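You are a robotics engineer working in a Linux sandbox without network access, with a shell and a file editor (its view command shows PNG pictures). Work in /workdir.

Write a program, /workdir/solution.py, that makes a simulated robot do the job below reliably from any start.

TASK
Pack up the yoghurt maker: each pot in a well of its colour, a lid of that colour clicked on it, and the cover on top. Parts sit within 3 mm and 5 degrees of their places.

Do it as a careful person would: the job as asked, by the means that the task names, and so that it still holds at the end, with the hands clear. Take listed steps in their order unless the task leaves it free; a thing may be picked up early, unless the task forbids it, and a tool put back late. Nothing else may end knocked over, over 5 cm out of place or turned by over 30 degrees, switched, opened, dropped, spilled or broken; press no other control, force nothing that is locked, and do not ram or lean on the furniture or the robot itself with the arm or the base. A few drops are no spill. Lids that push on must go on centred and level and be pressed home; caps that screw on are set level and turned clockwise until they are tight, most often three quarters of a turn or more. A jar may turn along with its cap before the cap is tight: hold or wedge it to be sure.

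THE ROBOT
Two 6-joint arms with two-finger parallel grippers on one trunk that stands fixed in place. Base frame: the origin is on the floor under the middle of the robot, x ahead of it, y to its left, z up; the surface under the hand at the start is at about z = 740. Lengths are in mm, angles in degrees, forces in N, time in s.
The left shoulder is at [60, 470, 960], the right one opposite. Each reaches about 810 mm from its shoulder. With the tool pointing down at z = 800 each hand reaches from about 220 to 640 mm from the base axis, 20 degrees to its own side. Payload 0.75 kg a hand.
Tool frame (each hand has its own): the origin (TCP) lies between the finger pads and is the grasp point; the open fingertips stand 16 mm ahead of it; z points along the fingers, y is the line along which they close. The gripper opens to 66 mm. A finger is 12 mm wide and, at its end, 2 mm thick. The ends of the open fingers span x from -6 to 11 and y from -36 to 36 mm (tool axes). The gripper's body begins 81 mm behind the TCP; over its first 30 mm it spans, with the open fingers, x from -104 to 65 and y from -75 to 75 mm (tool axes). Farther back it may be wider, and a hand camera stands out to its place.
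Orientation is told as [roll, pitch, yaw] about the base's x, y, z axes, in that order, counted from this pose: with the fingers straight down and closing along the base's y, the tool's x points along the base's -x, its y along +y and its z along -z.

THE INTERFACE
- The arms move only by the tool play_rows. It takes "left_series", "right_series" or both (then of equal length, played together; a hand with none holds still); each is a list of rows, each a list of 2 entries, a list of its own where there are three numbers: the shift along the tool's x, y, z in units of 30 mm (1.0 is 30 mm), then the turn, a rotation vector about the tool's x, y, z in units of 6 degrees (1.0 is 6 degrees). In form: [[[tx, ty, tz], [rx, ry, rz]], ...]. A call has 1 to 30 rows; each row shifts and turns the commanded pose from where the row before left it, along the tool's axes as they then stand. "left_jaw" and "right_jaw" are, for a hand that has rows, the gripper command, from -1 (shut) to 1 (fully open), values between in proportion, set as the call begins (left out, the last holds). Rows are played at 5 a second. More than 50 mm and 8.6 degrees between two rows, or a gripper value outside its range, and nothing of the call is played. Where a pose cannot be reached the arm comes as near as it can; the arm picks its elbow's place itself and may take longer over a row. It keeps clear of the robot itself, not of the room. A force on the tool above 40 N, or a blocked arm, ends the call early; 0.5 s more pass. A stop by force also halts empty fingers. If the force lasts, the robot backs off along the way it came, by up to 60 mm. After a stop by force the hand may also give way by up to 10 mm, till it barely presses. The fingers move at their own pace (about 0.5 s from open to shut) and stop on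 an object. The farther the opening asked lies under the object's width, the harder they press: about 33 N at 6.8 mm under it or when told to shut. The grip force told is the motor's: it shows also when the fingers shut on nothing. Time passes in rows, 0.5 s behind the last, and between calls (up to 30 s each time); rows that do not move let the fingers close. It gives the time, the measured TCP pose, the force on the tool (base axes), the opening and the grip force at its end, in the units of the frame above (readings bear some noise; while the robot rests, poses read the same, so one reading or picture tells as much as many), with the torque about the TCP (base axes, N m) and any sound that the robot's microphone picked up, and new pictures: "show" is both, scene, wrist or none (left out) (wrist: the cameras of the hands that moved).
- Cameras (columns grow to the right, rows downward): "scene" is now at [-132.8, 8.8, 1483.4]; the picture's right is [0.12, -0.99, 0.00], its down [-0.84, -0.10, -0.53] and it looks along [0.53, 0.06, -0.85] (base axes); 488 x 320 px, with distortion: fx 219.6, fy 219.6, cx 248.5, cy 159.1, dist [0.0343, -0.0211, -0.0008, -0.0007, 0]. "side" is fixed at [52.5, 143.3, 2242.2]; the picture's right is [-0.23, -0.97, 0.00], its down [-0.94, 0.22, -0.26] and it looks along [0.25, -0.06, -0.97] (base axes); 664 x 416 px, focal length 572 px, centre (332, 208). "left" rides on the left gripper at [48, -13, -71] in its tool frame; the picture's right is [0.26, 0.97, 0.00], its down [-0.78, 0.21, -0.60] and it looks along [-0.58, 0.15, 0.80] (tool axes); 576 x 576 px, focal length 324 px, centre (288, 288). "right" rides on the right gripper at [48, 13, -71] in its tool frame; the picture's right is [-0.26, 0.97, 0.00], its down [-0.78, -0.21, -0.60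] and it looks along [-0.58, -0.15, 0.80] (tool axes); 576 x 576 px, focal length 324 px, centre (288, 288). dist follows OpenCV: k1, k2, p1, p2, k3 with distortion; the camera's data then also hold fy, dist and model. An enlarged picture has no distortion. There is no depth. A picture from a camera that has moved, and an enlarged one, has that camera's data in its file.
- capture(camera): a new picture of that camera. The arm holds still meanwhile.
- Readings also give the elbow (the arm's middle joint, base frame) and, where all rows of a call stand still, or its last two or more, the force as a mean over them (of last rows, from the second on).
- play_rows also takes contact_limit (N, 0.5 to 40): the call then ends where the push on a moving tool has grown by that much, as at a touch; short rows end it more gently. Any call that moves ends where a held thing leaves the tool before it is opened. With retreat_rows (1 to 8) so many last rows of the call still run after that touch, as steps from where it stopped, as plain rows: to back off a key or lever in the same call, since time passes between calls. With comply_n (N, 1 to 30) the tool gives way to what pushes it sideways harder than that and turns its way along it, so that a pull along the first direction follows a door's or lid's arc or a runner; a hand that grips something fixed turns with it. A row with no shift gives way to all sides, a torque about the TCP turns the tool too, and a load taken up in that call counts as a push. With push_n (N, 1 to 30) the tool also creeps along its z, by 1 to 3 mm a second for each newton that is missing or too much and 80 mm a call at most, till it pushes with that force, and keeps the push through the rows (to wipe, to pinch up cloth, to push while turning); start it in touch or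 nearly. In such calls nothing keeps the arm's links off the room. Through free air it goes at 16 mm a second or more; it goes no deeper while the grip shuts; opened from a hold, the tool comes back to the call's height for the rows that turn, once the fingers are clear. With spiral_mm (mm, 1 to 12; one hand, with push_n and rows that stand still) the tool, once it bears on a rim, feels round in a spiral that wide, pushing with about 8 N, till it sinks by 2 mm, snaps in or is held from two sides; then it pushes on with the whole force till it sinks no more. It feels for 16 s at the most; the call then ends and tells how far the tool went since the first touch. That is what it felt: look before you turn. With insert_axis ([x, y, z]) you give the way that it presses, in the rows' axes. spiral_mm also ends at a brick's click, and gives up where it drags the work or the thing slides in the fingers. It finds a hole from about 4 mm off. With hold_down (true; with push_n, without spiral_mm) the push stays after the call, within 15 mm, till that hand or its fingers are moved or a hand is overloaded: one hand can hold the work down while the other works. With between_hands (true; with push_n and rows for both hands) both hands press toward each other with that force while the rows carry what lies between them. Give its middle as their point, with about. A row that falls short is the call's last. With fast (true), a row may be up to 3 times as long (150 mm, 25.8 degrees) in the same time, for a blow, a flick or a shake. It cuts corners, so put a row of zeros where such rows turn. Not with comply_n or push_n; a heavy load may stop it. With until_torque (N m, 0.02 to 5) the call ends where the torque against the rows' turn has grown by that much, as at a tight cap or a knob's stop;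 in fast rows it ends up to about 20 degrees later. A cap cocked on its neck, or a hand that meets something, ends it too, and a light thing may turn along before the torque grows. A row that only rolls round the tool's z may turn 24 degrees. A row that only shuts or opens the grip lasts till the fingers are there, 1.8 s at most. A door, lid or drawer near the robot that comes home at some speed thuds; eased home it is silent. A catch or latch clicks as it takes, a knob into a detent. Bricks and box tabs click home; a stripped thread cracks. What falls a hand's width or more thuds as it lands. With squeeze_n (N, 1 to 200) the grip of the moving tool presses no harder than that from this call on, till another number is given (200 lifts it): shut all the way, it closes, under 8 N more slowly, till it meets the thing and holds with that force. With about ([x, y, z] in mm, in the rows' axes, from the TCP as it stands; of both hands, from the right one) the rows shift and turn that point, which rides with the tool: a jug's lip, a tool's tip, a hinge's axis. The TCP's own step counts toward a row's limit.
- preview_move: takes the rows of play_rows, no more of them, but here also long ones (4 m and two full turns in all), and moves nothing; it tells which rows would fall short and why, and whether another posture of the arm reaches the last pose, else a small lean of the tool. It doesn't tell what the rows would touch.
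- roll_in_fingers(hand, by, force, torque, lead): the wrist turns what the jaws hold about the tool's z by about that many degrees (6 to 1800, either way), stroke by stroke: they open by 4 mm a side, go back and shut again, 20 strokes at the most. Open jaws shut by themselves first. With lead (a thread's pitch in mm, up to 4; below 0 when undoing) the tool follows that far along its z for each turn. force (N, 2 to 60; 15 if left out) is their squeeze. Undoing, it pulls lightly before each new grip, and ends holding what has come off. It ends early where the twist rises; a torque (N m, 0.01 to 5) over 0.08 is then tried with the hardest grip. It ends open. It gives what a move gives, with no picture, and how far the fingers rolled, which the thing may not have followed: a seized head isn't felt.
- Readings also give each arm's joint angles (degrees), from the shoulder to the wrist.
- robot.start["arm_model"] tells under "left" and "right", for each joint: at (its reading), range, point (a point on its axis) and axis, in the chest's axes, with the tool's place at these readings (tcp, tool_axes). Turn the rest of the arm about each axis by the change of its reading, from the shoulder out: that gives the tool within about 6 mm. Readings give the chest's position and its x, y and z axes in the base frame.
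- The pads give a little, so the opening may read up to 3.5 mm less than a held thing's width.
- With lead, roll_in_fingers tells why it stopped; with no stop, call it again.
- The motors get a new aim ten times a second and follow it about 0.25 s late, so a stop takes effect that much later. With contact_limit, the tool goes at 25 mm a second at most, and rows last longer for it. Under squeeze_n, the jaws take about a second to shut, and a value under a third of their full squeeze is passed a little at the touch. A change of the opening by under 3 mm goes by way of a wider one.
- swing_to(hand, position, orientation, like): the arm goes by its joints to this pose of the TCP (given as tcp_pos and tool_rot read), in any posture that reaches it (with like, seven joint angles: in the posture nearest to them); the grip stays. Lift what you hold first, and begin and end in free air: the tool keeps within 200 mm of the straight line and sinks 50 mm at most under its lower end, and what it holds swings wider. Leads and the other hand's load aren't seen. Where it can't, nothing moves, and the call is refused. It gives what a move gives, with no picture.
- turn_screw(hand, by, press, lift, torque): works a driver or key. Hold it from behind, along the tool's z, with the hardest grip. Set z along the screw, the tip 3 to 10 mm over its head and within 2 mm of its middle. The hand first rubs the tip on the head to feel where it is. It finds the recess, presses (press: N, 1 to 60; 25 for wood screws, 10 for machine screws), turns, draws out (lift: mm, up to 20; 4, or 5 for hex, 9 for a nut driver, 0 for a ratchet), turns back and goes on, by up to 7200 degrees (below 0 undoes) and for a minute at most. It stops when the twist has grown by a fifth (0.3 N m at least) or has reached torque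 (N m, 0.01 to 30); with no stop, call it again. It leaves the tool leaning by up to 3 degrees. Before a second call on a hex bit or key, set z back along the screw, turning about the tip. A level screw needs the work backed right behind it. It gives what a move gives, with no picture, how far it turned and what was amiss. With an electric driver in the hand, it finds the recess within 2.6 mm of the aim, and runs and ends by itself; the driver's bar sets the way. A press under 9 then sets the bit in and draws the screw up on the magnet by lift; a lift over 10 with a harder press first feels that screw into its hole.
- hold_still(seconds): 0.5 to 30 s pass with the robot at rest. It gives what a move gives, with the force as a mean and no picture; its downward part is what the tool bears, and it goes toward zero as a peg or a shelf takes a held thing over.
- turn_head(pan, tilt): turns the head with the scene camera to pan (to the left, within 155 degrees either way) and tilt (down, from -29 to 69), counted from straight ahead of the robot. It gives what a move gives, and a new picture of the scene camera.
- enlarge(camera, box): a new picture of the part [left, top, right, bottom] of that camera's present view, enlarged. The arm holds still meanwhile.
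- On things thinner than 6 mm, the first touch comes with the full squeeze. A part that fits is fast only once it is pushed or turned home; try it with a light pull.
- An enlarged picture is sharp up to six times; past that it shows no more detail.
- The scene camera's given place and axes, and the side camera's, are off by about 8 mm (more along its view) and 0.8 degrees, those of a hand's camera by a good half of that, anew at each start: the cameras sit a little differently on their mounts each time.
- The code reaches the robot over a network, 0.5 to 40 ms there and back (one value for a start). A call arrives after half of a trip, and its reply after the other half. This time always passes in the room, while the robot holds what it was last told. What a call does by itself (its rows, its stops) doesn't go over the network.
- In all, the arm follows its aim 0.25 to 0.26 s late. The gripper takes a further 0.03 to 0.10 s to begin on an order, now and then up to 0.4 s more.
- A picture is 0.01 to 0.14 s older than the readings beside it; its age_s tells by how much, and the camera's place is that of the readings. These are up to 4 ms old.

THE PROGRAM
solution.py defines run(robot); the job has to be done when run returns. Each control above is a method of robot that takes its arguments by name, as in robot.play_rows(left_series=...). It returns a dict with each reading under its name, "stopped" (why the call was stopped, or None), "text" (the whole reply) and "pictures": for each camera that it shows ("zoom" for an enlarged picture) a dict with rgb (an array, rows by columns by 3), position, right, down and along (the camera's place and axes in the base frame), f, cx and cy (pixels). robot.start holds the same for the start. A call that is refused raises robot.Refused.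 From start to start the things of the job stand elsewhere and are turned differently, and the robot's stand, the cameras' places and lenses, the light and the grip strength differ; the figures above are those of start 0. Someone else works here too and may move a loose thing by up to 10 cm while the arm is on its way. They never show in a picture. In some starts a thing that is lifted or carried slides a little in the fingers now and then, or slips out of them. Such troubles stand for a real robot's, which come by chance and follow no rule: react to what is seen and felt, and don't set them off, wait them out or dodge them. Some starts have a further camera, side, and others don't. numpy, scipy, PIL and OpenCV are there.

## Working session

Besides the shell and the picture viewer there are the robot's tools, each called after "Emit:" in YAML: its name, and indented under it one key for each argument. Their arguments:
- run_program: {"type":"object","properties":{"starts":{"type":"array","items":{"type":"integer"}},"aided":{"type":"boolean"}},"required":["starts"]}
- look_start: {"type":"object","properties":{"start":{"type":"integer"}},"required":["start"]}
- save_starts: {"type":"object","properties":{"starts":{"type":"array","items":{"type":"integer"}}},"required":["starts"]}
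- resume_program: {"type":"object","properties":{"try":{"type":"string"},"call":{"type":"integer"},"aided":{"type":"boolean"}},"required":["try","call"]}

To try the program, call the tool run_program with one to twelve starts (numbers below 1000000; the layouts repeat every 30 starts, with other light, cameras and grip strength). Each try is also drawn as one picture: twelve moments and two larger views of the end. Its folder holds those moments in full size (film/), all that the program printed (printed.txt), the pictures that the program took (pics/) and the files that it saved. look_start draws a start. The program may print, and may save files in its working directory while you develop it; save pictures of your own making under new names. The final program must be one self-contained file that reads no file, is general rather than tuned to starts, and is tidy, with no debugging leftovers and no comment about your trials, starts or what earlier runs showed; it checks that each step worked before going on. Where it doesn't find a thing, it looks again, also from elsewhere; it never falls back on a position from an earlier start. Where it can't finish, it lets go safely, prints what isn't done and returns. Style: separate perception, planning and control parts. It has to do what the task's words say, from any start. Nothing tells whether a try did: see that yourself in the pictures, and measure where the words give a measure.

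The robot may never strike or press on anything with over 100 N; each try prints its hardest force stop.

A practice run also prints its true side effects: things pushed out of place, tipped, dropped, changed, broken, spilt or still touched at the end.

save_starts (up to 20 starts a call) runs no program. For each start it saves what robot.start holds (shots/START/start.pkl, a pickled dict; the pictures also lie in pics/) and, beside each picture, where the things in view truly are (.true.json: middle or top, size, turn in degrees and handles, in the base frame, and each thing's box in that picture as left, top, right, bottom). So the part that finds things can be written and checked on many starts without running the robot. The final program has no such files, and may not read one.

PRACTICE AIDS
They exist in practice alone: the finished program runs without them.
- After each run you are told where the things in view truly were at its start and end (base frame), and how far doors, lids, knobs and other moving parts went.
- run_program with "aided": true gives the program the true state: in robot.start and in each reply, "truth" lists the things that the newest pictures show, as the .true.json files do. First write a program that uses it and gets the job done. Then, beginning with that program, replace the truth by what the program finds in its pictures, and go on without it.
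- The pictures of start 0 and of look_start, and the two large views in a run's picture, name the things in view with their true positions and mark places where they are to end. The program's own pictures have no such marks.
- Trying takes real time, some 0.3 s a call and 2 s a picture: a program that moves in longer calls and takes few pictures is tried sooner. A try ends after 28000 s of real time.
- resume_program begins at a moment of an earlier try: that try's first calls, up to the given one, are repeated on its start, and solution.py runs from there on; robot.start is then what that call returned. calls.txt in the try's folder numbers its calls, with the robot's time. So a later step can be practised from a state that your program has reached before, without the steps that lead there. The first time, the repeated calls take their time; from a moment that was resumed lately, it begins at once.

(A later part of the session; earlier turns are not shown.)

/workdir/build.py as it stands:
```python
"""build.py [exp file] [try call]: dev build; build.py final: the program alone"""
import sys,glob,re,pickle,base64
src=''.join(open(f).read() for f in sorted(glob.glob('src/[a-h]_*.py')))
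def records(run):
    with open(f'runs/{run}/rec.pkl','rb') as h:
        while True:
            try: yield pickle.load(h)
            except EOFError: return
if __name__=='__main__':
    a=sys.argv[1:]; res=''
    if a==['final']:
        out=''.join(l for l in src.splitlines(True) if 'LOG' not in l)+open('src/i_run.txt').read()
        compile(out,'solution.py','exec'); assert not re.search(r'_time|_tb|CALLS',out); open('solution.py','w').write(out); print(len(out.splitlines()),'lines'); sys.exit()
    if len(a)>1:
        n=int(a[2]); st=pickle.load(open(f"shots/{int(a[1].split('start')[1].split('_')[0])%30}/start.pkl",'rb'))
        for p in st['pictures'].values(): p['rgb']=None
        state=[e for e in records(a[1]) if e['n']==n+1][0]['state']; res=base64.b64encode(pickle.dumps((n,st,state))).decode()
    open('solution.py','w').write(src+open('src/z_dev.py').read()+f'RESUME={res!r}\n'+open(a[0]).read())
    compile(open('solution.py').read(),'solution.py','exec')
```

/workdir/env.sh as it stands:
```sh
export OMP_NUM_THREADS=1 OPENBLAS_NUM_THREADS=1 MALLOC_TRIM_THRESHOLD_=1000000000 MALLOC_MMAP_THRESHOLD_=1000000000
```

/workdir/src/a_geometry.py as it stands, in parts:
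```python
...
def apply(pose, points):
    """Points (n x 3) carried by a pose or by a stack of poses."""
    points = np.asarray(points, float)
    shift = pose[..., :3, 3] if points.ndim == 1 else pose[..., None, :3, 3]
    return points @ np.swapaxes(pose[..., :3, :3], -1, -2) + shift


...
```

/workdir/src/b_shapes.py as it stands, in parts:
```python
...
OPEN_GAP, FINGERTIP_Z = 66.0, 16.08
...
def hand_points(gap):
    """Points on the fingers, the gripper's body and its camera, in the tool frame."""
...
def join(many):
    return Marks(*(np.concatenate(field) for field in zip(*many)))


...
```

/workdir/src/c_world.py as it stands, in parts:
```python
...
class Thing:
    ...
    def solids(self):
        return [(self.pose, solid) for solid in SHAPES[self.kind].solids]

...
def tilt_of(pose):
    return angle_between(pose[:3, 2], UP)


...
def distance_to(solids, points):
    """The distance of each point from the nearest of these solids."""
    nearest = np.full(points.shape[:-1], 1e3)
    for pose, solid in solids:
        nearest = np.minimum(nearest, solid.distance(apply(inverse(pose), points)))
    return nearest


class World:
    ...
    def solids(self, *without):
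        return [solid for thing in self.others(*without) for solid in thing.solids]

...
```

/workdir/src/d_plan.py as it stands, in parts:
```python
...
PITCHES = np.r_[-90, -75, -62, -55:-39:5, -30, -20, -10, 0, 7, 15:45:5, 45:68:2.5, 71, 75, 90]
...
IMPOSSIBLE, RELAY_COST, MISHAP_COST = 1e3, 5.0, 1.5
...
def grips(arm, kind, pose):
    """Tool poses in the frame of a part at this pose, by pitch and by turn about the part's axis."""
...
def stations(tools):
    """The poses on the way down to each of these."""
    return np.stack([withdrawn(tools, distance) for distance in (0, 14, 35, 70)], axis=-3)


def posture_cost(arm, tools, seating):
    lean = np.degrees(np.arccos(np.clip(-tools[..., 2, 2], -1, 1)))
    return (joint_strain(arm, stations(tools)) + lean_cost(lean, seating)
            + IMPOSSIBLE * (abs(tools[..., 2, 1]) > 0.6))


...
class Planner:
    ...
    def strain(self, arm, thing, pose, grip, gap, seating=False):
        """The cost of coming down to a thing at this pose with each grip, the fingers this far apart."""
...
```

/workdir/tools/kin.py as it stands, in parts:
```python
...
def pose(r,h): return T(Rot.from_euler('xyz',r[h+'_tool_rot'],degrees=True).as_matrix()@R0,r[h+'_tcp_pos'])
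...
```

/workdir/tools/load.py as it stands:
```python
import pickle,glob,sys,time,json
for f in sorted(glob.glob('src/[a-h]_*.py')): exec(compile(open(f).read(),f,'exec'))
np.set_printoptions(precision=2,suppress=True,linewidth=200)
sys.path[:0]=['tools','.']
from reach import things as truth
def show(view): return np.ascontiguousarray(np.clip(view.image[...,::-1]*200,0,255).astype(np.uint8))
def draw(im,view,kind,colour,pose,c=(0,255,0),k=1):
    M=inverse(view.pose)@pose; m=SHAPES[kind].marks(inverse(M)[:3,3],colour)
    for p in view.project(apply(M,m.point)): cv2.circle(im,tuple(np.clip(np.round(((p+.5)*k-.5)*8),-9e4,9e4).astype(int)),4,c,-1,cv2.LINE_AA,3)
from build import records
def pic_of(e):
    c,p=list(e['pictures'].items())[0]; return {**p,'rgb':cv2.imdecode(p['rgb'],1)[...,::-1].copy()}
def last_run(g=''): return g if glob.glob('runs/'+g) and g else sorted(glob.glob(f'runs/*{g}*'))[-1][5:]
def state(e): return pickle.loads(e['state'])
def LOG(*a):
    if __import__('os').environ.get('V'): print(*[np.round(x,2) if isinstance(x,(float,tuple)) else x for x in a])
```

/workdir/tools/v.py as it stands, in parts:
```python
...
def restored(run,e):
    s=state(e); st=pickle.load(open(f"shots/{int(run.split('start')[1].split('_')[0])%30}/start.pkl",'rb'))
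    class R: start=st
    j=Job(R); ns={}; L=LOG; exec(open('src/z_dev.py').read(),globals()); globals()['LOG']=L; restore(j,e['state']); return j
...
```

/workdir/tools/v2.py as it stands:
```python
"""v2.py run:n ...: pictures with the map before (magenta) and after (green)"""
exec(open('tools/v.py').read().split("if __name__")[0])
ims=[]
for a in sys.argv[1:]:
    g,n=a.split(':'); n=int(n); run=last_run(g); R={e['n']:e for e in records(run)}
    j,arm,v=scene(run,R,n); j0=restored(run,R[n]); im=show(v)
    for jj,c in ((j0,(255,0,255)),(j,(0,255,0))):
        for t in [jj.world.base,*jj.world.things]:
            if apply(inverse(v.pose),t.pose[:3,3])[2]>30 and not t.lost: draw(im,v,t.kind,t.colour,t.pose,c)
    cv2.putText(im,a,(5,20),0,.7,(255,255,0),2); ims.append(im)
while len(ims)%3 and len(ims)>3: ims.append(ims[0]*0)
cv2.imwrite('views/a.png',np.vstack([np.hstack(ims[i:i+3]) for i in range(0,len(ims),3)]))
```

Emit:
run_program:
  starts: [0,2,3,5,6,8,9,10]

```text
start 0: the program ran to its end; ended at 473 s after 271 calls; force stops 0; side effects: none; picture: runs/043_start0/film.png
truly, at the start (base frame, mm): yoghurt maker base middle [509.0, 129.0, 767.0], turned 177.0 degrees; yoghurt pot middle [537.0, -138.0, 782.0], turned 77.0 degrees; yoghurt pot middle [657.0, -311.0, 774.0], turned -46.0 degrees; yoghurt pot middle [552.0, -422.0, 774.0], turned -177.0 degrees; yoghurt pot middle [722.0, -205.0, 774.0], turned -80.0 degrees; yoghurt pot middle [591.0, -44.0, 782.0], turned -159.0 degrees; yoghurt pot middle [330.0, -183.0, 782.0], turned -99.0 degrees; clear cover middle [504.0, 418.0, 790.0], turned -89.0 degrees; pot lid middle [328.0, 381.0, 756.0], turned -3.0 degrees; pot lid middle [309.0, 51.0, 748.0], turned -67.0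 degrees; pot lid middle [319.0, 562.0, 753.0], turned 91.0 degrees; pot lid middle [445.0, -60.0, 756.0], turned 142.0 degrees; pot lid middle [374.0, -443.0, 748.0], turned -75.0 degrees; pot lid middle [347.0, 297.0, 756.0], turned -74.0 degrees; parts board middle [449.0, -160.0, 744.0], turned -90.0 degrees; parts board middle [456.0, 417.0, 744.0], turned -89.0 degrees
truly, at the end (base frame, mm): yoghurt maker base middle [509.0, 129.0, 767.0], turned 177.0 degrees; yoghurt pot middle [582.0, 163.0, 796.0], turned 127.0 degrees; yoghurt pot middle [437.0, 94.0, 796.0], turned 11.0 degrees; yoghurt pot middle [577.0, 86.0, 796.0], turned 173.0 degrees; yoghurt pot middle [442.0, 171.0, 796.0], turned -32.0 degrees; yoghurt pot middle [508.0, 90.0, 796.0], turned -137.0 degrees; yoghurt pot middle [512.0, 168.0, 796.0], turned -105.0 degrees; clear cover middle [504.0, 418.0, 790.0], turned -89.0 degrees; pot lid middle [328.0, 381.0, 756.0], turned -3.0 degrees; pot lid middle [309.0, 51.0, 748.0], turned -67.0 degrees; pot lid middle [319.0, 562.0, 753.0], turned 91.0 degrees; pot lid middle [445.0, -60.0, 756.0], turned 142.0 degrees; pot lid middle [374.0, -443.0, 748.0], turned -75.0 degrees; pot lid middle [347.0, 297.0, 756.0], turned -74.0 degrees; parts board middle [456.0, 417.0, 744.0], turned -89.0 degrees
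Setback: staged drop.
Setback: staged drop.

start 2: the program ran to its end; ended at 639 s after 327 calls; force stops 0; side effects: none; picture: runs/043_start2/film.png
truly, at the start (base frame, mm): yoghurt maker base middle [467.0, 179.0, 767.0], turned -94.0 degrees; yoghurt pot middle [562.0, -82.0, 782.0], turned -89.0 degrees; yoghurt pot middle [612.0, 7.0, 779.0], turned 176.0 degrees; yoghurt pot middle [484.0, -15.0, 782.0], turned 167.0 degrees; yoghurt pot middle [563.0, -186.0, 782.0], turned -178.0 degrees; yoghurt pot middle [313.0, -20.0, 782.0], turned -58.0 degrees; yoghurt pot middle [661.0, -279.0, 774.0], turned -42.0 degrees; clear cover middle [504.0, 519.0, 790.0], turned 91.0 degrees; pot lid middle [344.0, 470.0, 756.0], turned -90.0 degrees; pot lid middle [361.0, -248.0, 756.0], turned -120.0 degrees; pot lid middle [367.0, 726.0, 748.0], turned -174.0 degrees; pot lid middle [386.0, -141.0, 756.0], turned -34.0 degrees; pot lid middle [467.0, -116.0, 756.0], turned -88.0 degrees; pot lid middle [325.0, 390.0, 756.0], turned 102.0 degrees; parts board middle [449.0, -110.0, 744.0], turned -90.0 degrees; parts board middle [449.0, 470.0, 744.0], turned -90.0 degrees
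truly, at the end (base frame, mm): yoghurt maker base middle [467.0, 179.0, 767.0], turned -94.0 degrees; yoghurt pot middle [434.0, 251.0, 796.0], turned -57.0 degrees; yoghurt pot middle [500.0, 106.0, 796.0], turned -82.0 degrees; yoghurt pot middle [424.0, 112.0, 796.0], turned 171.0 degrees; yoghurt pot middle [512.0, 246.0, 796.0], turned 153.0 degrees; yoghurt pot middle [506.0, 177.0, 796.0], turned -49.0 degrees; yoghurt pot middle [428.0, 181.0, 796.0], turned -115.0 degrees; clear cover middle [504.0, 519.0, 790.0], turned 91.0 degrees; pot lid middle [344.0, 470.0, 756.0], turned -90.0 degrees; pot lid middle [361.0, -248.0, 756.0], turned -121.0 degrees; pot lid middle [367.0, 726.0, 748.0], turned -174.0 degrees; pot lid middle [372.0, -163.0, 756.0], turned -31.0 degrees; pot lid middle [483.0, -120.0, 756.0], turned -91.0 degrees; pot lid middle [325.0, 390.0, 756.0], turned 102.0 degrees; parts board middle [449.0, 470.0, 744.0], turned -90.0 degrees
Setback: staged drop.
Setback: staged drop.
Setback: the yellow pot is not where it was.

start 3: the program ran to its end; ended at 930 s after 319 calls; force stops 0; side effects: none; picture: runs/043_start3/film.png
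truly, at the start (base frame, mm): yoghurt maker base middle [473.0, 229.0, 767.0], turned -88.0 degrees; yoghurt pot middle [724.0, -116.0, 774.0], turned 141.0 degrees; yoghurt pot middle [603.0, -214.0, 779.0], turned 136.0 degrees; yoghurt pot middle [321.0, -227.0, 774.0], turned 71.0 degrees; yoghurt pot middle [462.0, -105.0, 782.0], turned 166.0 degrees; yoghurt pot middle [622.0, -29.0, 774.0], turned -65.0 degrees; yoghurt pot middle [447.0, -226.0, 778.0], turned 15.0 degrees; clear cover middle [504.0, 565.0, 790.0], turned 83.0 degrees; pot lid middle [309.0, 441.0, 756.0], turned 88.0 degrees; pot lid middle [323.0, 72.0, 755.0], turned 175.0 degrees; pot lid middle [355.0, 538.0, 756.0], turned 174.0 degrees; pot lid middle [376.0, -9.0, 756.0], turned 93.0 degrees; pot lid middle [364.0, -107.0, 756.0], turned 23.0 degrees; pot lid middle [313.0, 179.0, 748.0], turned 151.0 degrees; parts board middle [449.0, -60.0, 744.0], turned -90.0 degrees; yoghurt maker leaflet middle [779.0, 230.0, 873.0], turned -90.0 degrees
truly, at the end (base frame, mm): yoghurt maker base middle [473.0, 229.0, 767.0], turned -88.0 degrees; yoghurt pot middle [431.0, 298.0, 796.0], turned -163.0 degrees; yoghurt pot middle [515.0, 161.0, 796.0], turned -146.0 degrees; yoghurt pot middle [509.0, 301.0, 796.0], turned -119.0 degrees; yoghurt pot middle [436.0, 158.0, 796.0], turned 133.0 degrees; yoghurt pot middle [522.0, 226.0, 808.0], turned -90.0 degrees; yoghurt pot middle [434.0, 228.0, 796.0], turned 167.0 degrees; clear cover middle [504.0, 565.0, 790.0], turned 83.0 degrees; pot lid middle [309.0, 441.0, 756.0], turned 88.0 degrees; pot lid middle [323.0, 72.0, 755.0], turned 175.0 degrees; pot lid middle [355.0, 538.0, 756.0], turned 174.0 degrees; pot lid middle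 [376.0, -9.0, 756.0], turned 92.0 degrees; pot lid middle [364.0, -107.0, 756.0], turned 22.0 degrees; pot lid middle [313.0, 179.0, 748.0], turned 151.0 degrees; parts board middle [449.0, 520.0, 744.0], turned -90.0 degrees
Setback: staged drop.
Setback: staged drop.
Setback: no pot is in sight and in reach.
Setback: no pot is in sight and in reach.
Setback: no pot is in sight and in reach.
Setback: no pot is in sight and in reach.
Setback: no pot is in sight and in reach.

start 5: the program ran to its end; ended at 716 s after 289 calls; force stops 0; side effects: none; picture: runs/043_start5/film.png
truly, at the start (base frame, mm): yoghurt maker base middle [469.0, 80.0, 767.0], turned -90.0 degrees; yoghurt pot middle [318.0, -195.0, 782.0], turned -11.0 degrees; yoghurt pot middle [633.0, -75.0, 774.0], turned -33.0 degrees; yoghurt pot middle [428.0, -243.0, 782.0], turned 2.0 degrees; yoghurt pot middle [463.0, -368.0, 779.0], turned 57.0 degrees; yoghurt pot middle [572.0, -172.0, 782.0], turned 121.0 degrees; yoghurt pot middle [628.0, 81.0, 774.0], turned 94.0 degrees; clear cover middle [523.0, 421.0, 789.0], turned 88.0 degrees; pot lid middle [349.0, 418.0, 756.0], turned 174.0 degrees; pot lid middle [411.0, -127.0, 756.0], turned -20.0 degrees; pot lid middle [361.0, 496.0, 756.0], turned 94.0 degrees; pot lid middle [614.0, -347.0, 752.0], turned 173.0 degrees; pot lid middle [315.0, 23.0, 748.0], turned 90.0 degrees; pot lid middle [309.0, 242.0, 755.0], turned -86.0 degrees; parts board middle [449.0, -210.0, 744.0], turned -90.0 degrees; parts board middle [434.0, 370.0, 744.0], turned -88.0 degrees
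truly, at the end (base frame, mm): yoghurt maker base middle [469.0, 80.0, 767.0], turned -90.0 degrees; yoghurt pot middle [507.0, 80.0, 796.0], turned 37.0 degrees; yoghurt pot middle [430.0, 81.0, 796.0], turned 8.0 degrees; yoghurt pot middle [430.0, 11.0, 796.0], turned -86.0 degrees; yoghurt pot middle [508.0, 149.0, 796.0], turned -144.0 degrees; yoghurt pot middle [429.0, 150.0, 796.0], turned 117.0 degrees; yoghurt pot middle [509.0, 10.0, 796.0], turned 82.0 degrees; clear cover middle [523.0, 421.0, 789.0], turned 88.0 degrees; pot lid middle [349.0, 418.0, 756.0], turned 174.0 degrees; pot lid middle [297.0, -108.0, 754.0], turned 25.0 degrees; pot lid middle [361.0, 496.0, 756.0], turned 94.0 degrees; pot lid middle [614.0, -347.0, 752.0], turned 173.0 degrees; pot lid middle [303.0, 161.0, 748.0], turned 98.0 degrees; pot lid middle [309.0, 242.0, 755.0], turned -86.0 degrees; parts board middle [434.0, 370.0, 744.0], turned -88.0 degrees
Setback: the blue pot is not where it was.
Setback: staged drop.
Setback: staged drop.
Setback: no pot is in sight and in reach.

start 6: the program ran to its end; ended at 600 s after 339 calls; force stops 0; side effects: none; picture: runs/043_start6/film.png
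truly, at the start (base frame, mm): yoghurt maker base middle [469.0, 188.0, 767.0], turned -92.0 degrees; yoghurt pot middle [620.0, 19.0, 778.0], turned 180.0 degrees; yoghurt pot middle [574.0, -58.0, 782.0], turned -156.0 degrees; yoghurt pot middle [667.0, -180.0, 774.0], turned 104.0 degrees; yoghurt pot middle [425.0, -106.0, 782.0], turned -4.0 degrees; yoghurt pot middle [457.0, -223.0, 782.0], turned -17.0 degrees; yoghurt pot middle [588.0, -314.0, 774.0], turned 97.0 degrees; clear cover middle [534.0, 548.0, 790.0], turned 69.0 degrees; pot lid middle [352.0, 436.0, 756.0], turned 119.0 degrees; pot lid middle [461.0, -7.0, 756.0], turned -38.0 degrees; pot lid middle [316.0, 599.0, 754.0], turned 31.0 degrees; pot lid middle [337.0, -36.0, 756.0], turned 162.0 degrees; pot lid middle [358.0, -237.0, 756.0], turned -78.0 degrees; pot lid middle [315.0, 210.0, 748.0], turned 14.0 degrees; parts board middle [449.0, -110.0, 744.0], turned -90.0 degrees; parts board middle [449.0, 470.0, 744.0], turned -90.0 degrees
truly, at the end (base frame, mm): yoghurt maker base middle [469.0, 188.0, 767.0], turned -92.0 degrees; yoghurt pot middle [432.0, 260.0, 796.0], turned -138.0 degrees; yoghurt pot middle [430.0, 190.0, 796.0], turned -140.0 degrees; yoghurt pot middle [510.0, 257.0, 796.0], turned 157.0 degrees; yoghurt pot middle [428.0, 120.0, 796.0], turned 8.0 degrees; yoghurt pot middle [509.0, 187.0, 796.0], turned -30.0 degrees; yoghurt pot middle [507.0, 117.0, 796.0], turned 174.0 degrees; clear cover middle [534.0, 548.0, 790.0], turned 69.0 degrees; pot lid middle [352.0, 436.0, 756.0], turned 120.0 degrees; pot lid middle [461.0, -7.0, 756.0], turned -38.0 degrees; pot lid middle [316.0, 599.0, 754.0], turned 31.0 degrees; pot lid middle [337.0, -36.0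, 756.0], turned 162.0 degrees; pot lid middle [358.0, -237.0, 756.0], turned -78.0 degrees; pot lid middle [315.0, 210.0, 748.0], turned 14.0 degrees; parts board middle [449.0, 470.0, 744.0], turned -90.0 degrees
Setback: staged drop.
Setback: the left arm was stopped: stopped in row 13 (left hand): the held thing left the tool; the commanded pose is now the measured one.
Setback: staged drop.
Setback: the yellow pot is not where it was.

start 8: the program ran to its end; ended at 575 s after 249 calls; force stops 0; side effects: none; picture: runs/043_start8/film.png
truly, at the start (base frame, mm): yoghurt maker base middle [519.0, 230.0, 767.0], turned -90.0 degrees; yoghurt pot middle [520.0, 25.0, 782.0], turned 64.0 degrees; yoghurt pot middle [375.0, -266.0, 774.0], turned -17.0 degrees; yoghurt pot middle [531.0, -262.0, 774.0], turned 142.0 degrees; yoghurt pot middle [607.0, -79.0, 782.0], turned 92.0 degrees; yoghurt pot middle [643.0, 27.0, 782.0], turned -84.0 degrees; yoghurt pot middle [380.0, 94.0, 780.0], turned 161.0 degrees; clear cover middle [620.0, 573.0, 788.0], turned -89.0 degrees; pot lid middle [536.0, 815.0, 748.0], turned 118.0 degrees; pot lid middle [361.0, 235.0, 748.0], turned -109.0 degrees; pot lid middle [366.0, 599.0, 756.0], turned 9.0 degrees; pot lid middle [517.0, -80.0, 756.0], turned 133.0 degrees; pot lid middle [371.0, -142.0, 756.0], turned 37.0 degrees; pot lid middle [388.0, 439.0, 756.0], turned -46.0 degrees; parts board middle [499.0, -60.0, 744.0], turned -90.0 degrees
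truly, at the end (base frame, mm): yoghurt maker base middle [519.0, 230.0, 767.0], turned -90.0 degrees; yoghurt pot middle [558.0, 312.0, 808.0], turned -19.0 degrees; yoghurt pot middle [375.0, -266.0, 774.0], turned -17.0 degrees; yoghurt pot middle [531.0, -262.0, 774.0], turned 142.0 degrees; yoghurt pot middle [607.0, -79.0, 782.0], turned 92.0 degrees; yoghurt pot middle [463.0, 499.0, 782.0], turned -156.0 degrees; yoghurt pot middle [558.0, 161.0, 796.0], turned 137.0 degrees; clear cover middle [620.0, 573.0, 788.0], turned -89.0 degrees; pot lid middle [536.0, 815.0, 748.0], turned 118.0 degrees; pot lid middle [361.0, 235.0, 748.0], turned -109.0 degrees; pot lid middle [366.0, 599.0, 756.0], turned 9.0 degrees; pot lid middle [517.0, -80.0, 756.0], turned 133.0 degrees; pot lid middle [371.0, -142.0, 756.0], turned 37.0 degrees; pot lid middle [388.0, 439.0, 756.0], turned -46.0 degrees
Setback: staged drop.
Setback: the red pot is not where the hand took it.
Setback: the left hand has come down on something.
Setback: the base is not where it was.
Setback: the left hand has come down on something.
Setback: the left hand is held up.

start 9: the program ran to its end; ended at 552 s after 311 calls; force stops 0; side effects: none; picture: runs/043_start9/film.png
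truly, at the start (base frame, mm): yoghurt maker base middle [442.0, 194.0, 767.0], turned -178.0 degrees; yoghurt pot middle [634.0, 54.0, 774.0], turned 7.0 degrees; yoghurt pot middle [631.0, 167.0, 774.0], turned -41.0 degrees; yoghurt pot middle [558.0, -165.0, 782.0], turned 88.0 degrees; yoghurt pot middle [668.0, -353.0, 774.0], turned -90.0 degrees; yoghurt pot middle [715.0, -123.0, 774.0], turned 78.0 degrees; yoghurt pot middle [411.0, -321.0, 774.0], turned 6.0 degrees; clear cover middle [496.0, 503.0, 790.0], turned 94.0 degrees; pot lid middle [320.0, 488.0, 756.0], turned 83.0 degrees; pot lid middle [442.0, -190.0, 756.0], turned -104.0 degrees; pot lid middle [307.0, 593.0, 754.0], turned -105.0 degrees; pot lid middle [538.0, -23.0, 756.0], turned -54.0 degrees; pot lid middle [348.0, -152.0, 756.0], turned 79.0 degrees; pot lid middle [362.0, 351.0, 756.0], turned -123.0 degrees; parts board middle [449.0, -110.0, 744.0], turned -90.0 degrees
truly, at the end (base frame, mm): yoghurt maker base middle [442.0, 194.0, 767.0], turned -178.0 degrees; yoghurt pot middle [511.0, 235.0, 796.0], turned 46.0 degrees; yoghurt pot middle [374.0, 153.0, 796.0], turned 31.0 degrees; yoghurt pot middle [512.0, 157.0, 796.0], turned 146.0 degrees; yoghurt pot middle [371.0, 232.0, 796.0], turned 7.0 degrees; yoghurt pot middle [443.0, 155.0, 796.0], turned 33.0 degrees; yoghurt pot middle [441.0, 233.0, 796.0], turned 38.0 degrees; clear cover middle [496.0, 503.0, 790.0], turned 94.0 degrees; pot lid middle [320.0, 488.0, 756.0], turned 83.0 degrees; pot lid middle [442.0, -190.0, 756.0], turned -104.0 degrees; pot lid middle [307.0, 593.0, 754.0], turned -105.0 degrees; pot lid middle [538.0, -23.0, 756.0], turned -54.0 degrees; pot lid middle [348.0, -152.0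, 756.0], turned 79.0 degrees; pot lid middle [362.0, 351.0, 756.0], turned -123.0 degrees; parts board middle [450.0, 467.0, 744.0], turned -87.0 degrees
Setback: staged drop.
Setback: staged drop.

start 10: the program ran to its end; ended at 602 s after 226 calls; force stops 0; side effects: none; picture: runs/043_start10/film.png
truly, at the start (base frame, mm): yoghurt maker base middle [471.0, 386.0, 767.0], turned -89.0 degrees; yoghurt pot middle [688.0, 70.0, 774.0], turned 161.0 degrees; yoghurt pot middle [455.0, -23.0, 782.0], turned 128.0 degrees; yoghurt pot middle [611.0, 170.0, 779.0], turned -5.0 degrees; yoghurt pot middle [361.0, -6.0, 782.0], turned 103.0 degrees; yoghurt pot middle [610.0, 75.0, 780.0], turned 105.0 degrees; yoghurt pot middle [456.0, 66.0, 782.0], turned -104.0 degrees; clear cover middle [558.0, 714.0, 790.0], turned -173.0 degrees; pot lid middle [344.0, 670.0, 756.0], turned -90.0 degrees; pot lid middle [321.0, 288.0, 748.0], turned -21.0 degrees; pot lid middle [344.0, 762.0, 756.0], turned -90.0 degrees; pot lid middle [374.0, 181.0, 756.0], turned 166.0 degrees; pot lid middle [357.0, -160.0, 748.0], turned 103.0 degrees; pot lid middle [391.0, 898.0, 748.0], turned -10.0 degrees; parts board middle [449.0, 90.0, 744.0], turned -90.0 degrees; parts board middle [449.0, 670.0, 744.0], turned -90.0 degrees
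truly, at the end (base frame, mm): yoghurt maker base middle [471.0, 386.0, 767.0], turned -89.0 degrees; yoghurt pot middle [432.0, 456.0, 796.0], turned -168.0 degrees; yoghurt pot middle [432.0, 387.0, 796.0], turned 167.0 degrees; yoghurt pot middle [391.0, 234.0, 774.0], turned -101.0 degrees; yoghurt pot middle [509.0, 457.0, 796.0], turned 119.0 degrees; yoghurt pot middle [511.0, 387.0, 796.0], turned 22.0 degrees; yoghurt pot middle [510.0, 316.0, 796.0], turned -77.0 degrees; clear cover middle [558.0, 714.0, 790.0], turned -173.0 degrees; pot lid middle [344.0, 670.0, 756.0], turned -90.0 degrees; pot lid middle [321.0, 288.0, 748.0], turned -21.0 degrees; pot lid middle [344.0, 762.0, 756.0], turned -90.0 degrees; pot lid middle [370.0, 166.0, 756.0], turned 167.0 degrees; pot lid middle [357.0, -160.0, 748.0], turned 103.0 degrees; pot lid middle [391.0, 898.0, 748.0], turned -10.0 degrees
Setback: staged drop.
Setback: staged drop.
Setback: no pot is in sight and in reach.
Setback: no pot is in sight and in reach.
Setback: no pot is in sight and in reach.
Setback: no pot is in sight and in reach.
Setback: no pot is in sight and in reach.
```

```bash
cd /workdir && . ./env.sh && python build.py final; for r in runs/043_*; do echo == $r; grep "DROPPED\|SETBACK\|END\|MOVE" $r/log.txt | grep -v "staged drop" | awk '/DROPPED/{k=3} /MOVE/{if(k-->0)print; next} {print}' | cut -c1-150; done
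```

```text
2271 lines
== runs/043_start0
156 DROPPED yellow pot [477.15 159.11 818.68]
163 MOVE left yellow pot 4 False 0.37 -0.00
185 MOVE right yellow pot 0 False 2.78 30.00
197 DROPPED yellow pot [470.05  -5.2  809.77]
204 MOVE left yellow pot 0 False 1.85 7.00
229 MOVE right blue pot None ([320. 160. 740.] 0.00) 6.80 40.00
250 MOVE left blue pot 3 False 0.36 -0.00
271 END []
== runs/043_start10
122 DROPPED blue pot [458.38 234.63 818.95]
129 MOVE left yellow pot 4 False 1.34 15.00
149 MOVE left red pot None ([520. 150. 748.] 0.00) 9.74 50.00
171 MOVE left red pot 5 False 0.60 -0.00
181 DROPPED red pot [426.02 371.41 854.65]
188 MOVE left red pot 5 False 0.55 -0.00
207 SETBACK no pot is in sight and in reach
211 SETBACK no pot is in sight and in reach
215 SETBACK no pot is in sight and in reach
219 SETBACK no pot is in sight and in reach
223 SETBACK no pot is in sight and in reach
226 END [3]
== runs/043_start2
 51 DROPPED yellow pot [330.69 112.03 809.83]
 61 MOVE right yellow pot None ([434.4 -45.6 775. ] 90.00) 10.76 -90.00
 84 MOVE left yellow pot None ([320. 170. 740.] 0.00) 11.54 52.50
105 MOVE left yellow pot 0 False 0.57 7.00
173 DROPPED blue pot [ 445.68 -106.81  825.67]
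182 MOVE right blue pot None ([320. 220. 740.] 0.00) 14.61 -55.00
184 MOVE right blue pot None ([410. -90. 748.] 0.00) 15.74 67.50
187 MOVE right blue pot None ([410. -90. 748.] 0.00) 19.15 71.00
229 SETBACK the yellow pot is not where it was
327 END []
== runs/043_start3
119 DROPPED red pot [510.82 233.08 819.43]
126 MOVE left blue pot 3 False 5.13 35.00
149 MOVE right blue pot None ([480.  30. 748.] 0.00) 8.06 -30.00
170 MOVE left blue pot 2 False 0.99 15.00
272 DROPPED red pot [386.31 288.16 818.96]
279 MOVE left red pot 5 False 0.44 -0.00
300 SETBACK no pot is in sight and in reach
304 SETBACK no pot is in sight and in reach
308 SETBACK no pot is in sight and in reach
312 SETBACK no pot is in sight and in reach
316 SETBACK no pot is in sight and in reach
319 END [1]
== runs/043_start5
 84 SETBACK the blue pot is not where it was
 99 DROPPED blue pot [426.35 -13.53 818.65]
106 MOVE right blue pot None ([320. 110. 740.] 0.00) 7.71 -20.00
126 MOVE left blue pot 2 False 0.42 -0.00
147 MOVE right yellow pot 4 False 4.52 35.00
207 DROPPED red pot [390.49 151.09 818.67]
216 MOVE left red pot 5 False 1.76 15.00
237 SETBACK no pot is in sight and in reach
241 MOVE left blue pot None ([ 420. -130.  748.] 0.00) 10.86 -50.00
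261 MOVE right blue pot 3 False 1.01 15.00
289 END []
== runs/043_start6
111 DROPPED red pot [449.28 163.15 819.43]
118 MOVE left red pot 1 False 3.81 20.00
127 SETBACK the left arm was stopped: stopped in row 13 (left hand): the held thing left the tool; the commanded pose is now the measured one
132 MOVE left red pot 1 False 0.39 -0.00
151 MOVE left blue pot 3 False 3.30 30.00
163 DROPPED blue pot [425.98  75.17 819.29]
170 MOVE left blue pot 3 False 0.49 -0.00
197 MOVE right blue pot None ([420. -90. 748.] 0.00) 8.77 30.00
217 MOVE left blue pot 2 False 2.46 25.00
269 SETBACK the yellow pot is not where it was
339 END []
== runs/043_start8
 74 DROPPED red pot [543.65 231.85 818.63]
 81 MOVE left red pot None ([440.  20. 748.] 0.00) 9.10 47.50
101 MOVE left red pot 1 False 0.67 7.00
110 SETBACK the red pot is not where the hand took it
126 MOVE left red pot 1 False 0.72 -0.00
138 SETBACK the left hand has come down on something
206 SETBACK the base is not where it was
230 SETBACK the left hand has come down on something
234 SETBACK the left hand is held up
249 END [1, 2, 3, 4, 5]
== runs/043_start9
 69 DROPPED blue pot [488.23  61.64 804.69]
 76 MOVE left blue pot 2 False 0.78 7.00
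 96 MOVE left red pot 5 False 5.57 35.00
117 MOVE right red pot None ([360. -20. 748.] 0.00) 9.34 50.00
169 DROPPED yellow pot [584.17 197.63 818.34]
176 MOVE right yellow pot None ([400. -20. 748.] 0.00) 6.30 -0.00
197 MOVE left yellow pot 4 False 0.73 7.00
220 MOVE left yellow pot None ([335.6   4.4 775. ] 90.00) 11.34 90.00
311 END []
```

```bash
cd /workdir && . ./env.sh && f(){ awk -v a=$2 -v b=$3 '$1>=a && $1<=b' runs/043_start$1/log.txt | cut -c1-210; }; echo ==3; f 3 119 131; f 3 296 304; echo ==10; f 10 122 132; f 10 205 211; echo ==8; f 8 74 249 | grep -v settled
```

```text
==3
119 DROPPED red pot [510.82 233.08 819.43]
121 SETBACK staged drop
126   look 5.9s 3 red pot [ 46.  -24.3 -49. ] tilt 63
126 MOVE left blue pot 3 False 5.13 35.00
128   look 0.1s 1 blue pot [ 7.6 -1.9  1.2]
131   look 0.1s 1 blue pot [-0.6 -0.5  0.8]
300   look 0.2s 4 red pot [ 0.4 -0.1 -1.1]
300   left [-0.04 -0.02 43.81  0.26 -0.08 -0.09] True
300 SETBACK no pot is in sight and in reach
304   look 0.2s 2
304 SETBACK no pot is in sight and in reach
==10
122 DROPPED blue pot [458.38 234.63 818.95]
124 SETBACK staged drop
129   look 6.0s 5 blue lid [ -3.9 -13.5   0.8] blue pot [-108.2    8.3  -38.5] tilt 91
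129 MOVE left yellow pot 4 False 1.34 15.00
131   look 0.1s 2 yellow pot [-0.8  0.3  0.2]
207   look 0.1s 3 red pot [-0.7  0.1 -0.1]
207   left [-0.01 -0.03 37.64 -0.04  0.61  0.18] True
207 SETBACK no pot is in sight and in reach
211   look 0.3s 4
211 SETBACK no pot is in sight and in reach
==8
 74 DROPPED red pot [543.65 231.85 818.63]
 76 SETBACK staged drop
 81   look 2.2s 2 red pot [ 212.3 -153.2 -104.3] tilt 135
 81 MOVE left red pot None ([440.  20. 748.] 0.00) 9.10 47.50
 83   look 0.2s 3 red pot [-0.1 -0.1 -0.1]
 86   look 0.0s 1 red pot [-0.2  0.2  0.2]
 88   gap 53.40 [ 0.15 -0.24 -0.9 ] [643.8   26.14 749.46] 0.07
 90   in hand [-0.13 -0.75  0.    0.8  -0.11  0.59] (0.79 0.84) 53.40
 90   look 0.0s 0
101   look 0.1s 4 red pot [ 0.5 -0.2 -1.6]
101 MOVE left red pot 1 False 0.67 7.00
103   look 0.1s 3 red pot [-0.4 -0.8  1. ]
106   look 0.1s 3 red pot [-0.2  0.3  0.3]
108   gap 53.20 [-0.15 -0.99  0.42] [442.24  19.09 749.04] 0.03
110   in hand [-0.02  0.98 -0.   -1.18 -0.13  0.75] (0.94 0.18) 53.20
110   look 0.1s 2 base [-0.7  0.4  1.1]
110 SETBACK the red pot is not where the hand took it
112   in hand [-0.01 -0.26 -0.    0.57 -0.21 -1.02] (0.93 0.10) 53.20
112   look 0.0s 0
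125   look 0.3s 3 red pot [-32.1  25.6  -5.7]
126 MOVE left red pot 1 False 0.72 -0.00
128   look 0.2s 5 red pot [-0.9  0.3  2.5]
131   look 0.1s 3 red pot [-0.3  0.  -0.1]
135   gap 53.30 [ 0.25 -0.25 -0.51] [447.52  53.9  748.75] 0.03
137   in hand [  0.97  37.98  -0.31 -28.81   0.76  10.72] (0.82 0.81) 52.50
137   look 0.1s 2 base [ 0.3 -0.3 -0.2]
138 SETBACK the left hand has come down on something
140   in hand [-1.52 10.89 -0.07  3.5  -1.72 -3.94] (0.95 0.31) 52.30
140   look 0.0s 0
150   look 0.2s 2 UNSEEN red pot
151 MOVE left red pot 1 False 1.26 15.00
153   look 2.0s 3 red pot [ 36.9 -18.9 -40.4] tilt 91
153 MOVE left red pot None ([420.   24.5 775. ] 90.00) 9.07 105.00
155   look 0.2s 3 red pot [ 0.5  0.6 -0.6] tilt 92
158   look 0.2s 2 red pot [ 1.8 -0.9  1. ] tilt 89
162   gap 51.70 [ 0.03  1.23 -3.54] [456.88  40.65 773.48] 89.00
164   in hand [-0.19 -0.74 -0.   -0.14 -0.43 -0.47] (0.83 0.20) 51.70
164   look 0.0s 0
174   look 0.2s 3 red pot [ 0.3  0.4 -0.2] tilt 88
174 MOVE right red pot None ([420. -10. 748.] 0.00) 9.51 -55.00
177   look 0.2s 3 red pot [-1.9  4.  -1.1] tilt 90
180   look 0.2s 1 red pot [-0.5  0.5  0.6] tilt 90
183   gap 53.20 [0.38 1.73 1.09] [416.68  29.54 773.73] 89.86
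185   in hand [ 0.15  0.05  0.   -0.01 -0.3  -0.84] (0.93 0.95) 53.20
185   look 0.0s 1
194   look 0.1s 3 red pot [ 0.7 -0.2 -0.7]
194 MOVE left red pot 1 False 1.21 7.00
197   look 0.1s 5 red pot [ 1.6 -1.9  1.2]
200   look 0.1s 3 red pot [-0.2  0.1  0.3]
204   gap 52.70 [-0.46  0.96 -1.74] [422.78 -12.43 749.16] 0.04
206   in hand [  0.34  33.54  -0.11 -25.1   -0.02   8.12] (0.81 0.83) 52.50
206   look 0.1s 2 base [ 2.7 -1.8  0.5]
206 SETBACK the base is not where it was
208   in hand [ 0.02  1.01  0.    0.33  0.1  -0.73] (0.78 0.73) 52.50
208   look 0.0s 0
218   look 0.1s 4 red pot [-0.7  0.2 -0.9]
219 MOVE left red pot 1 False 1.26 15.00
221   look 0.1s 4 red pot [ 0.2 -0.3  0.3]
224   look 0.1s 3 red pot [-0.2  0.3  0.5]
227   gap 53.00 [ 0.46 -0.12  0.37] [460.52  18.32 749.08] 0.04
229   in hand [ -1.25  37.66   0.39 -28.8   -0.82  10.91] (0.87 0.93) 53.00
229   look 0.1s 1 base [0.1 0.1 0.1]
230 SETBACK the left hand has come down on something
232   in hand [  1.41  33.37   0.35 -26.69   0.7   10.33] (0.92 0.82) 52.40
232   look 0.0s 0
234 SETBACK the left hand is held up
237   in hand [ 0.03  0.09  0.   -0.12 -0.01 -0.05] (0.92 0.92) 52.40
237   look 0.0s 0
247   look 0.0s 1 red pot [ 7.5 27.2  3. ] tilt 15
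249 END [1, 2, 3, 4, 5]
```

```bash
cd /workdir && . ./env.sh && python tools/v2.py 043_start3:126 043_start3:304 043_start10:211 043_start8:81 043_start8:110 043_start8:137
```

```text
(no output)
```

View /workdir/views/a.png

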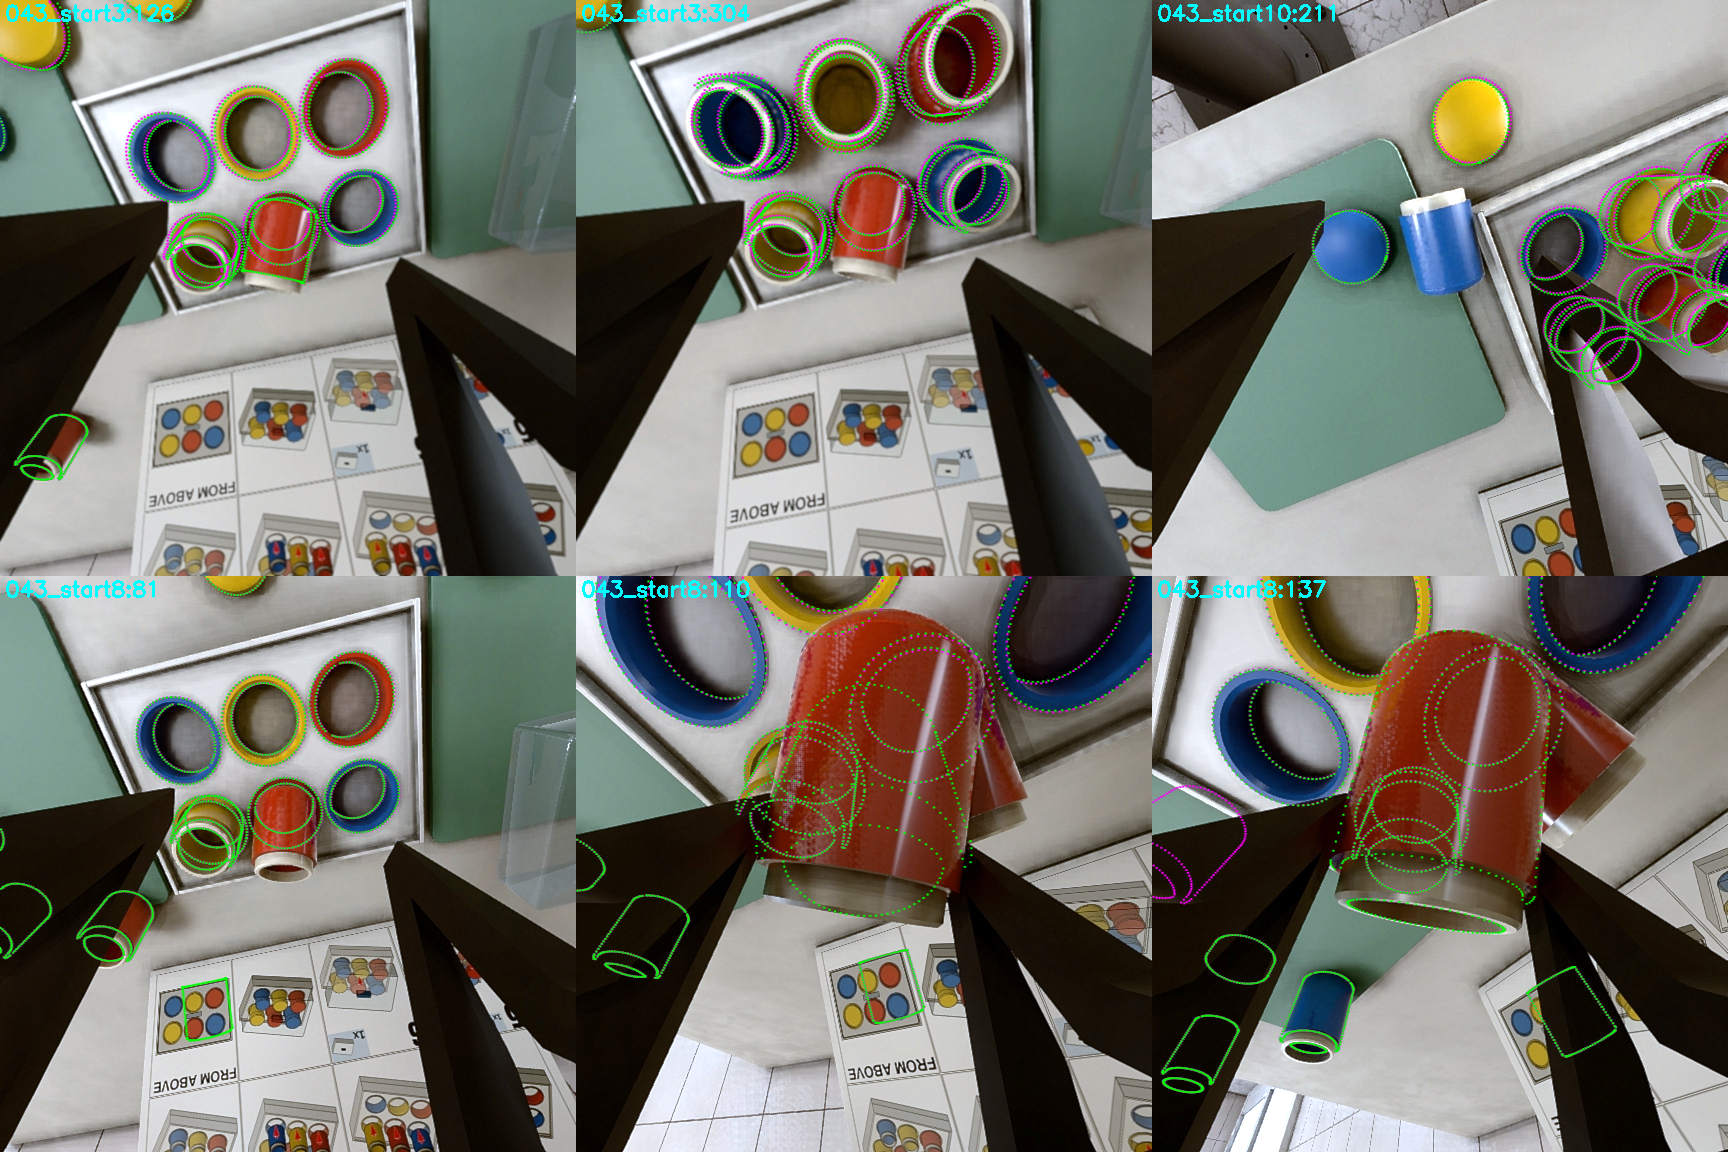

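```bash
cd /workdir && . ./env.sh && cat > tools/f8.py <<'EOF'
"""f8.py run:n: why is there no grip for the stray?"""
exec(open('tools/v.py').read().split("if __name__")[0])
for a in sys.argv[1:]:
    run,n=a.split(':'); R={e['n']:e for e in records(run)}; j=restored(run,R[int(n)]); w,P=j.world,j.planner
    for t in w.things:
        if tilt_of(t.pose)>20 and not t.lost:
            print(a,t,t.middle,t.pose[:3,2],'room',distance_to(w.solids(t),t.points).min().round(1))
            for arm in j.arms:
                G=grips(arm,t.kind,t.pose); out=[]
                for k,g in enumerate(G):
                    p=posture_cost(arm,t.pose@g,False); c=P.strain(arm,t,t.pose,g,OPEN_GAP)
                    if p.min()<IMPOSSIBLE:
                        tools=t.pose@g[p<IMPOSSIBLE]; room=distance_to(w.solids(t),apply(stations(tools),hand_points(66))).min((1,2)).max(); r2=distance_to(w.solids(t),apply(stations(tools),hand_points(59))).min((1,2)).max()
                        out.append('%s%.0f:%s'%('o'*(k>=len(PITCHES)),PITCHES[k%len(PITCHES)],'%.0f'%c.min() if c.min()<IMPOSSIBLE else 'x(%.0f,%.0f)'%(room,r2)))
                print(' ',arm.side,' '.join(out))
EOF
python tools/f8.py 043_start3:127 043_start3:299 043_start10:206
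```

```text
043_start3:127 red pot [527.86 227.07 799.87] [ 0.8  -0.4   0.45] room -27.0
  left -90:x(-7,-6) -75:x(-6,-5) -62:x(-11,-9) 52:x(-5,-5) 55:x(-5,-5) 58:x(-5,-4) 60:x(-5,-4) 62:x(-5,-4) 65:x(-5,-4) 68:x(-5,-4) 71:x(-5,-4) 75:x(-5,-3) 90:x(-5,-2) o-90:x(-17,-17) o-75:x(-22,-21) o-62:x(-27,-27) o-55:x(-27,-27) o52:x(-27,-27) o55:x(-26,-27) o58:x(-27,-26) o60:x(-27,-27) o62:x(-27,-27) o65:x(-25,-24) o68:x(-26,-25) o71:x(-26,-25) o75:x(-21,-20) o90:x(-21,-21)
  right 
043_start3:299 red pot [533.02 222.16 801.34] [ 0.75 -0.39  0.54] room -26.4
  left -90:x(-2,-2) -75:x(-3,-1) -62:x(-3,-0) -55:x(-5,-4) 48:x(-6,-4) 50:x(-5,-3) 52:x(-3,-1) 55:x(-2,-1) 58:x(-2,-1) 60:x(-2,-1) 62:x(-2,-1) 65:x(-3,-1) 68:x(-3,-1) 71:x(-3,-1) 75:x(-3,-1) 90:x(-3,-1) o-90:x(-16,-16) o-75:x(-26,-25) o-62:x(-27,-27) o58:x(-27,-27) o60:x(-27,-27) o62:x(-27,-27) o65:x(-27,-27) o68:x(-27,-27) o71:x(-25,-24) o75:x(-25,-24) o90:x(-21,-20)
  right 
043_start10:206 blue pot [385.07 238.27 772.55] [-0.99  0.16 -0.02] room 8.6
  left -90:x(-4,-4) -75:x(-6,-4) -62:x(-6,-3) -55:x(-5,-3) -50:x(-5,-4) -45:x(-5,-4) -40:x(-5,-3) -30:x(-6,-4) -20:x(-6,-4) 15:x(-8,-5) 20:x(-6,-4) 25:x(-5,-4) 30:x(-5,-4) 35:x(-5,-4) 40:x(-6,-3) 45:x(-6,-3) 48:x(-6,-3) 50:x(-5,-3) 52:x(-5,-3) 55:x(-5,-4) 58:x(-5,-4) 60:x(-5,-4) 62:x(-5,-4) 65:x(-6,-3) 68:x(-6,-3) 71:x(-6,-3) 75:x(-6,-3) 90:x(-5,-5) o-90:x(-2,1) o-75:x(-1,2) o-62:x(-1,2) o-55:x(-2,1) o-50:x(-4,-2) o-45:x(-8,-7) o35:x(-21,-18) o40:x(-14,-12) o45:x(-8,-7) o48:x(-5,-2) o50:x(-4,-2) o52:x(-4,-2) o55:x(-1,2) o58:x(-1,2) o60:x(-1,2) o62:x(-1,2) o65:x(-1,2) o68:x(-1,2) o71:x(-1,2) o75:x(-1,2) o90:x(-2,1)
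  right 
```

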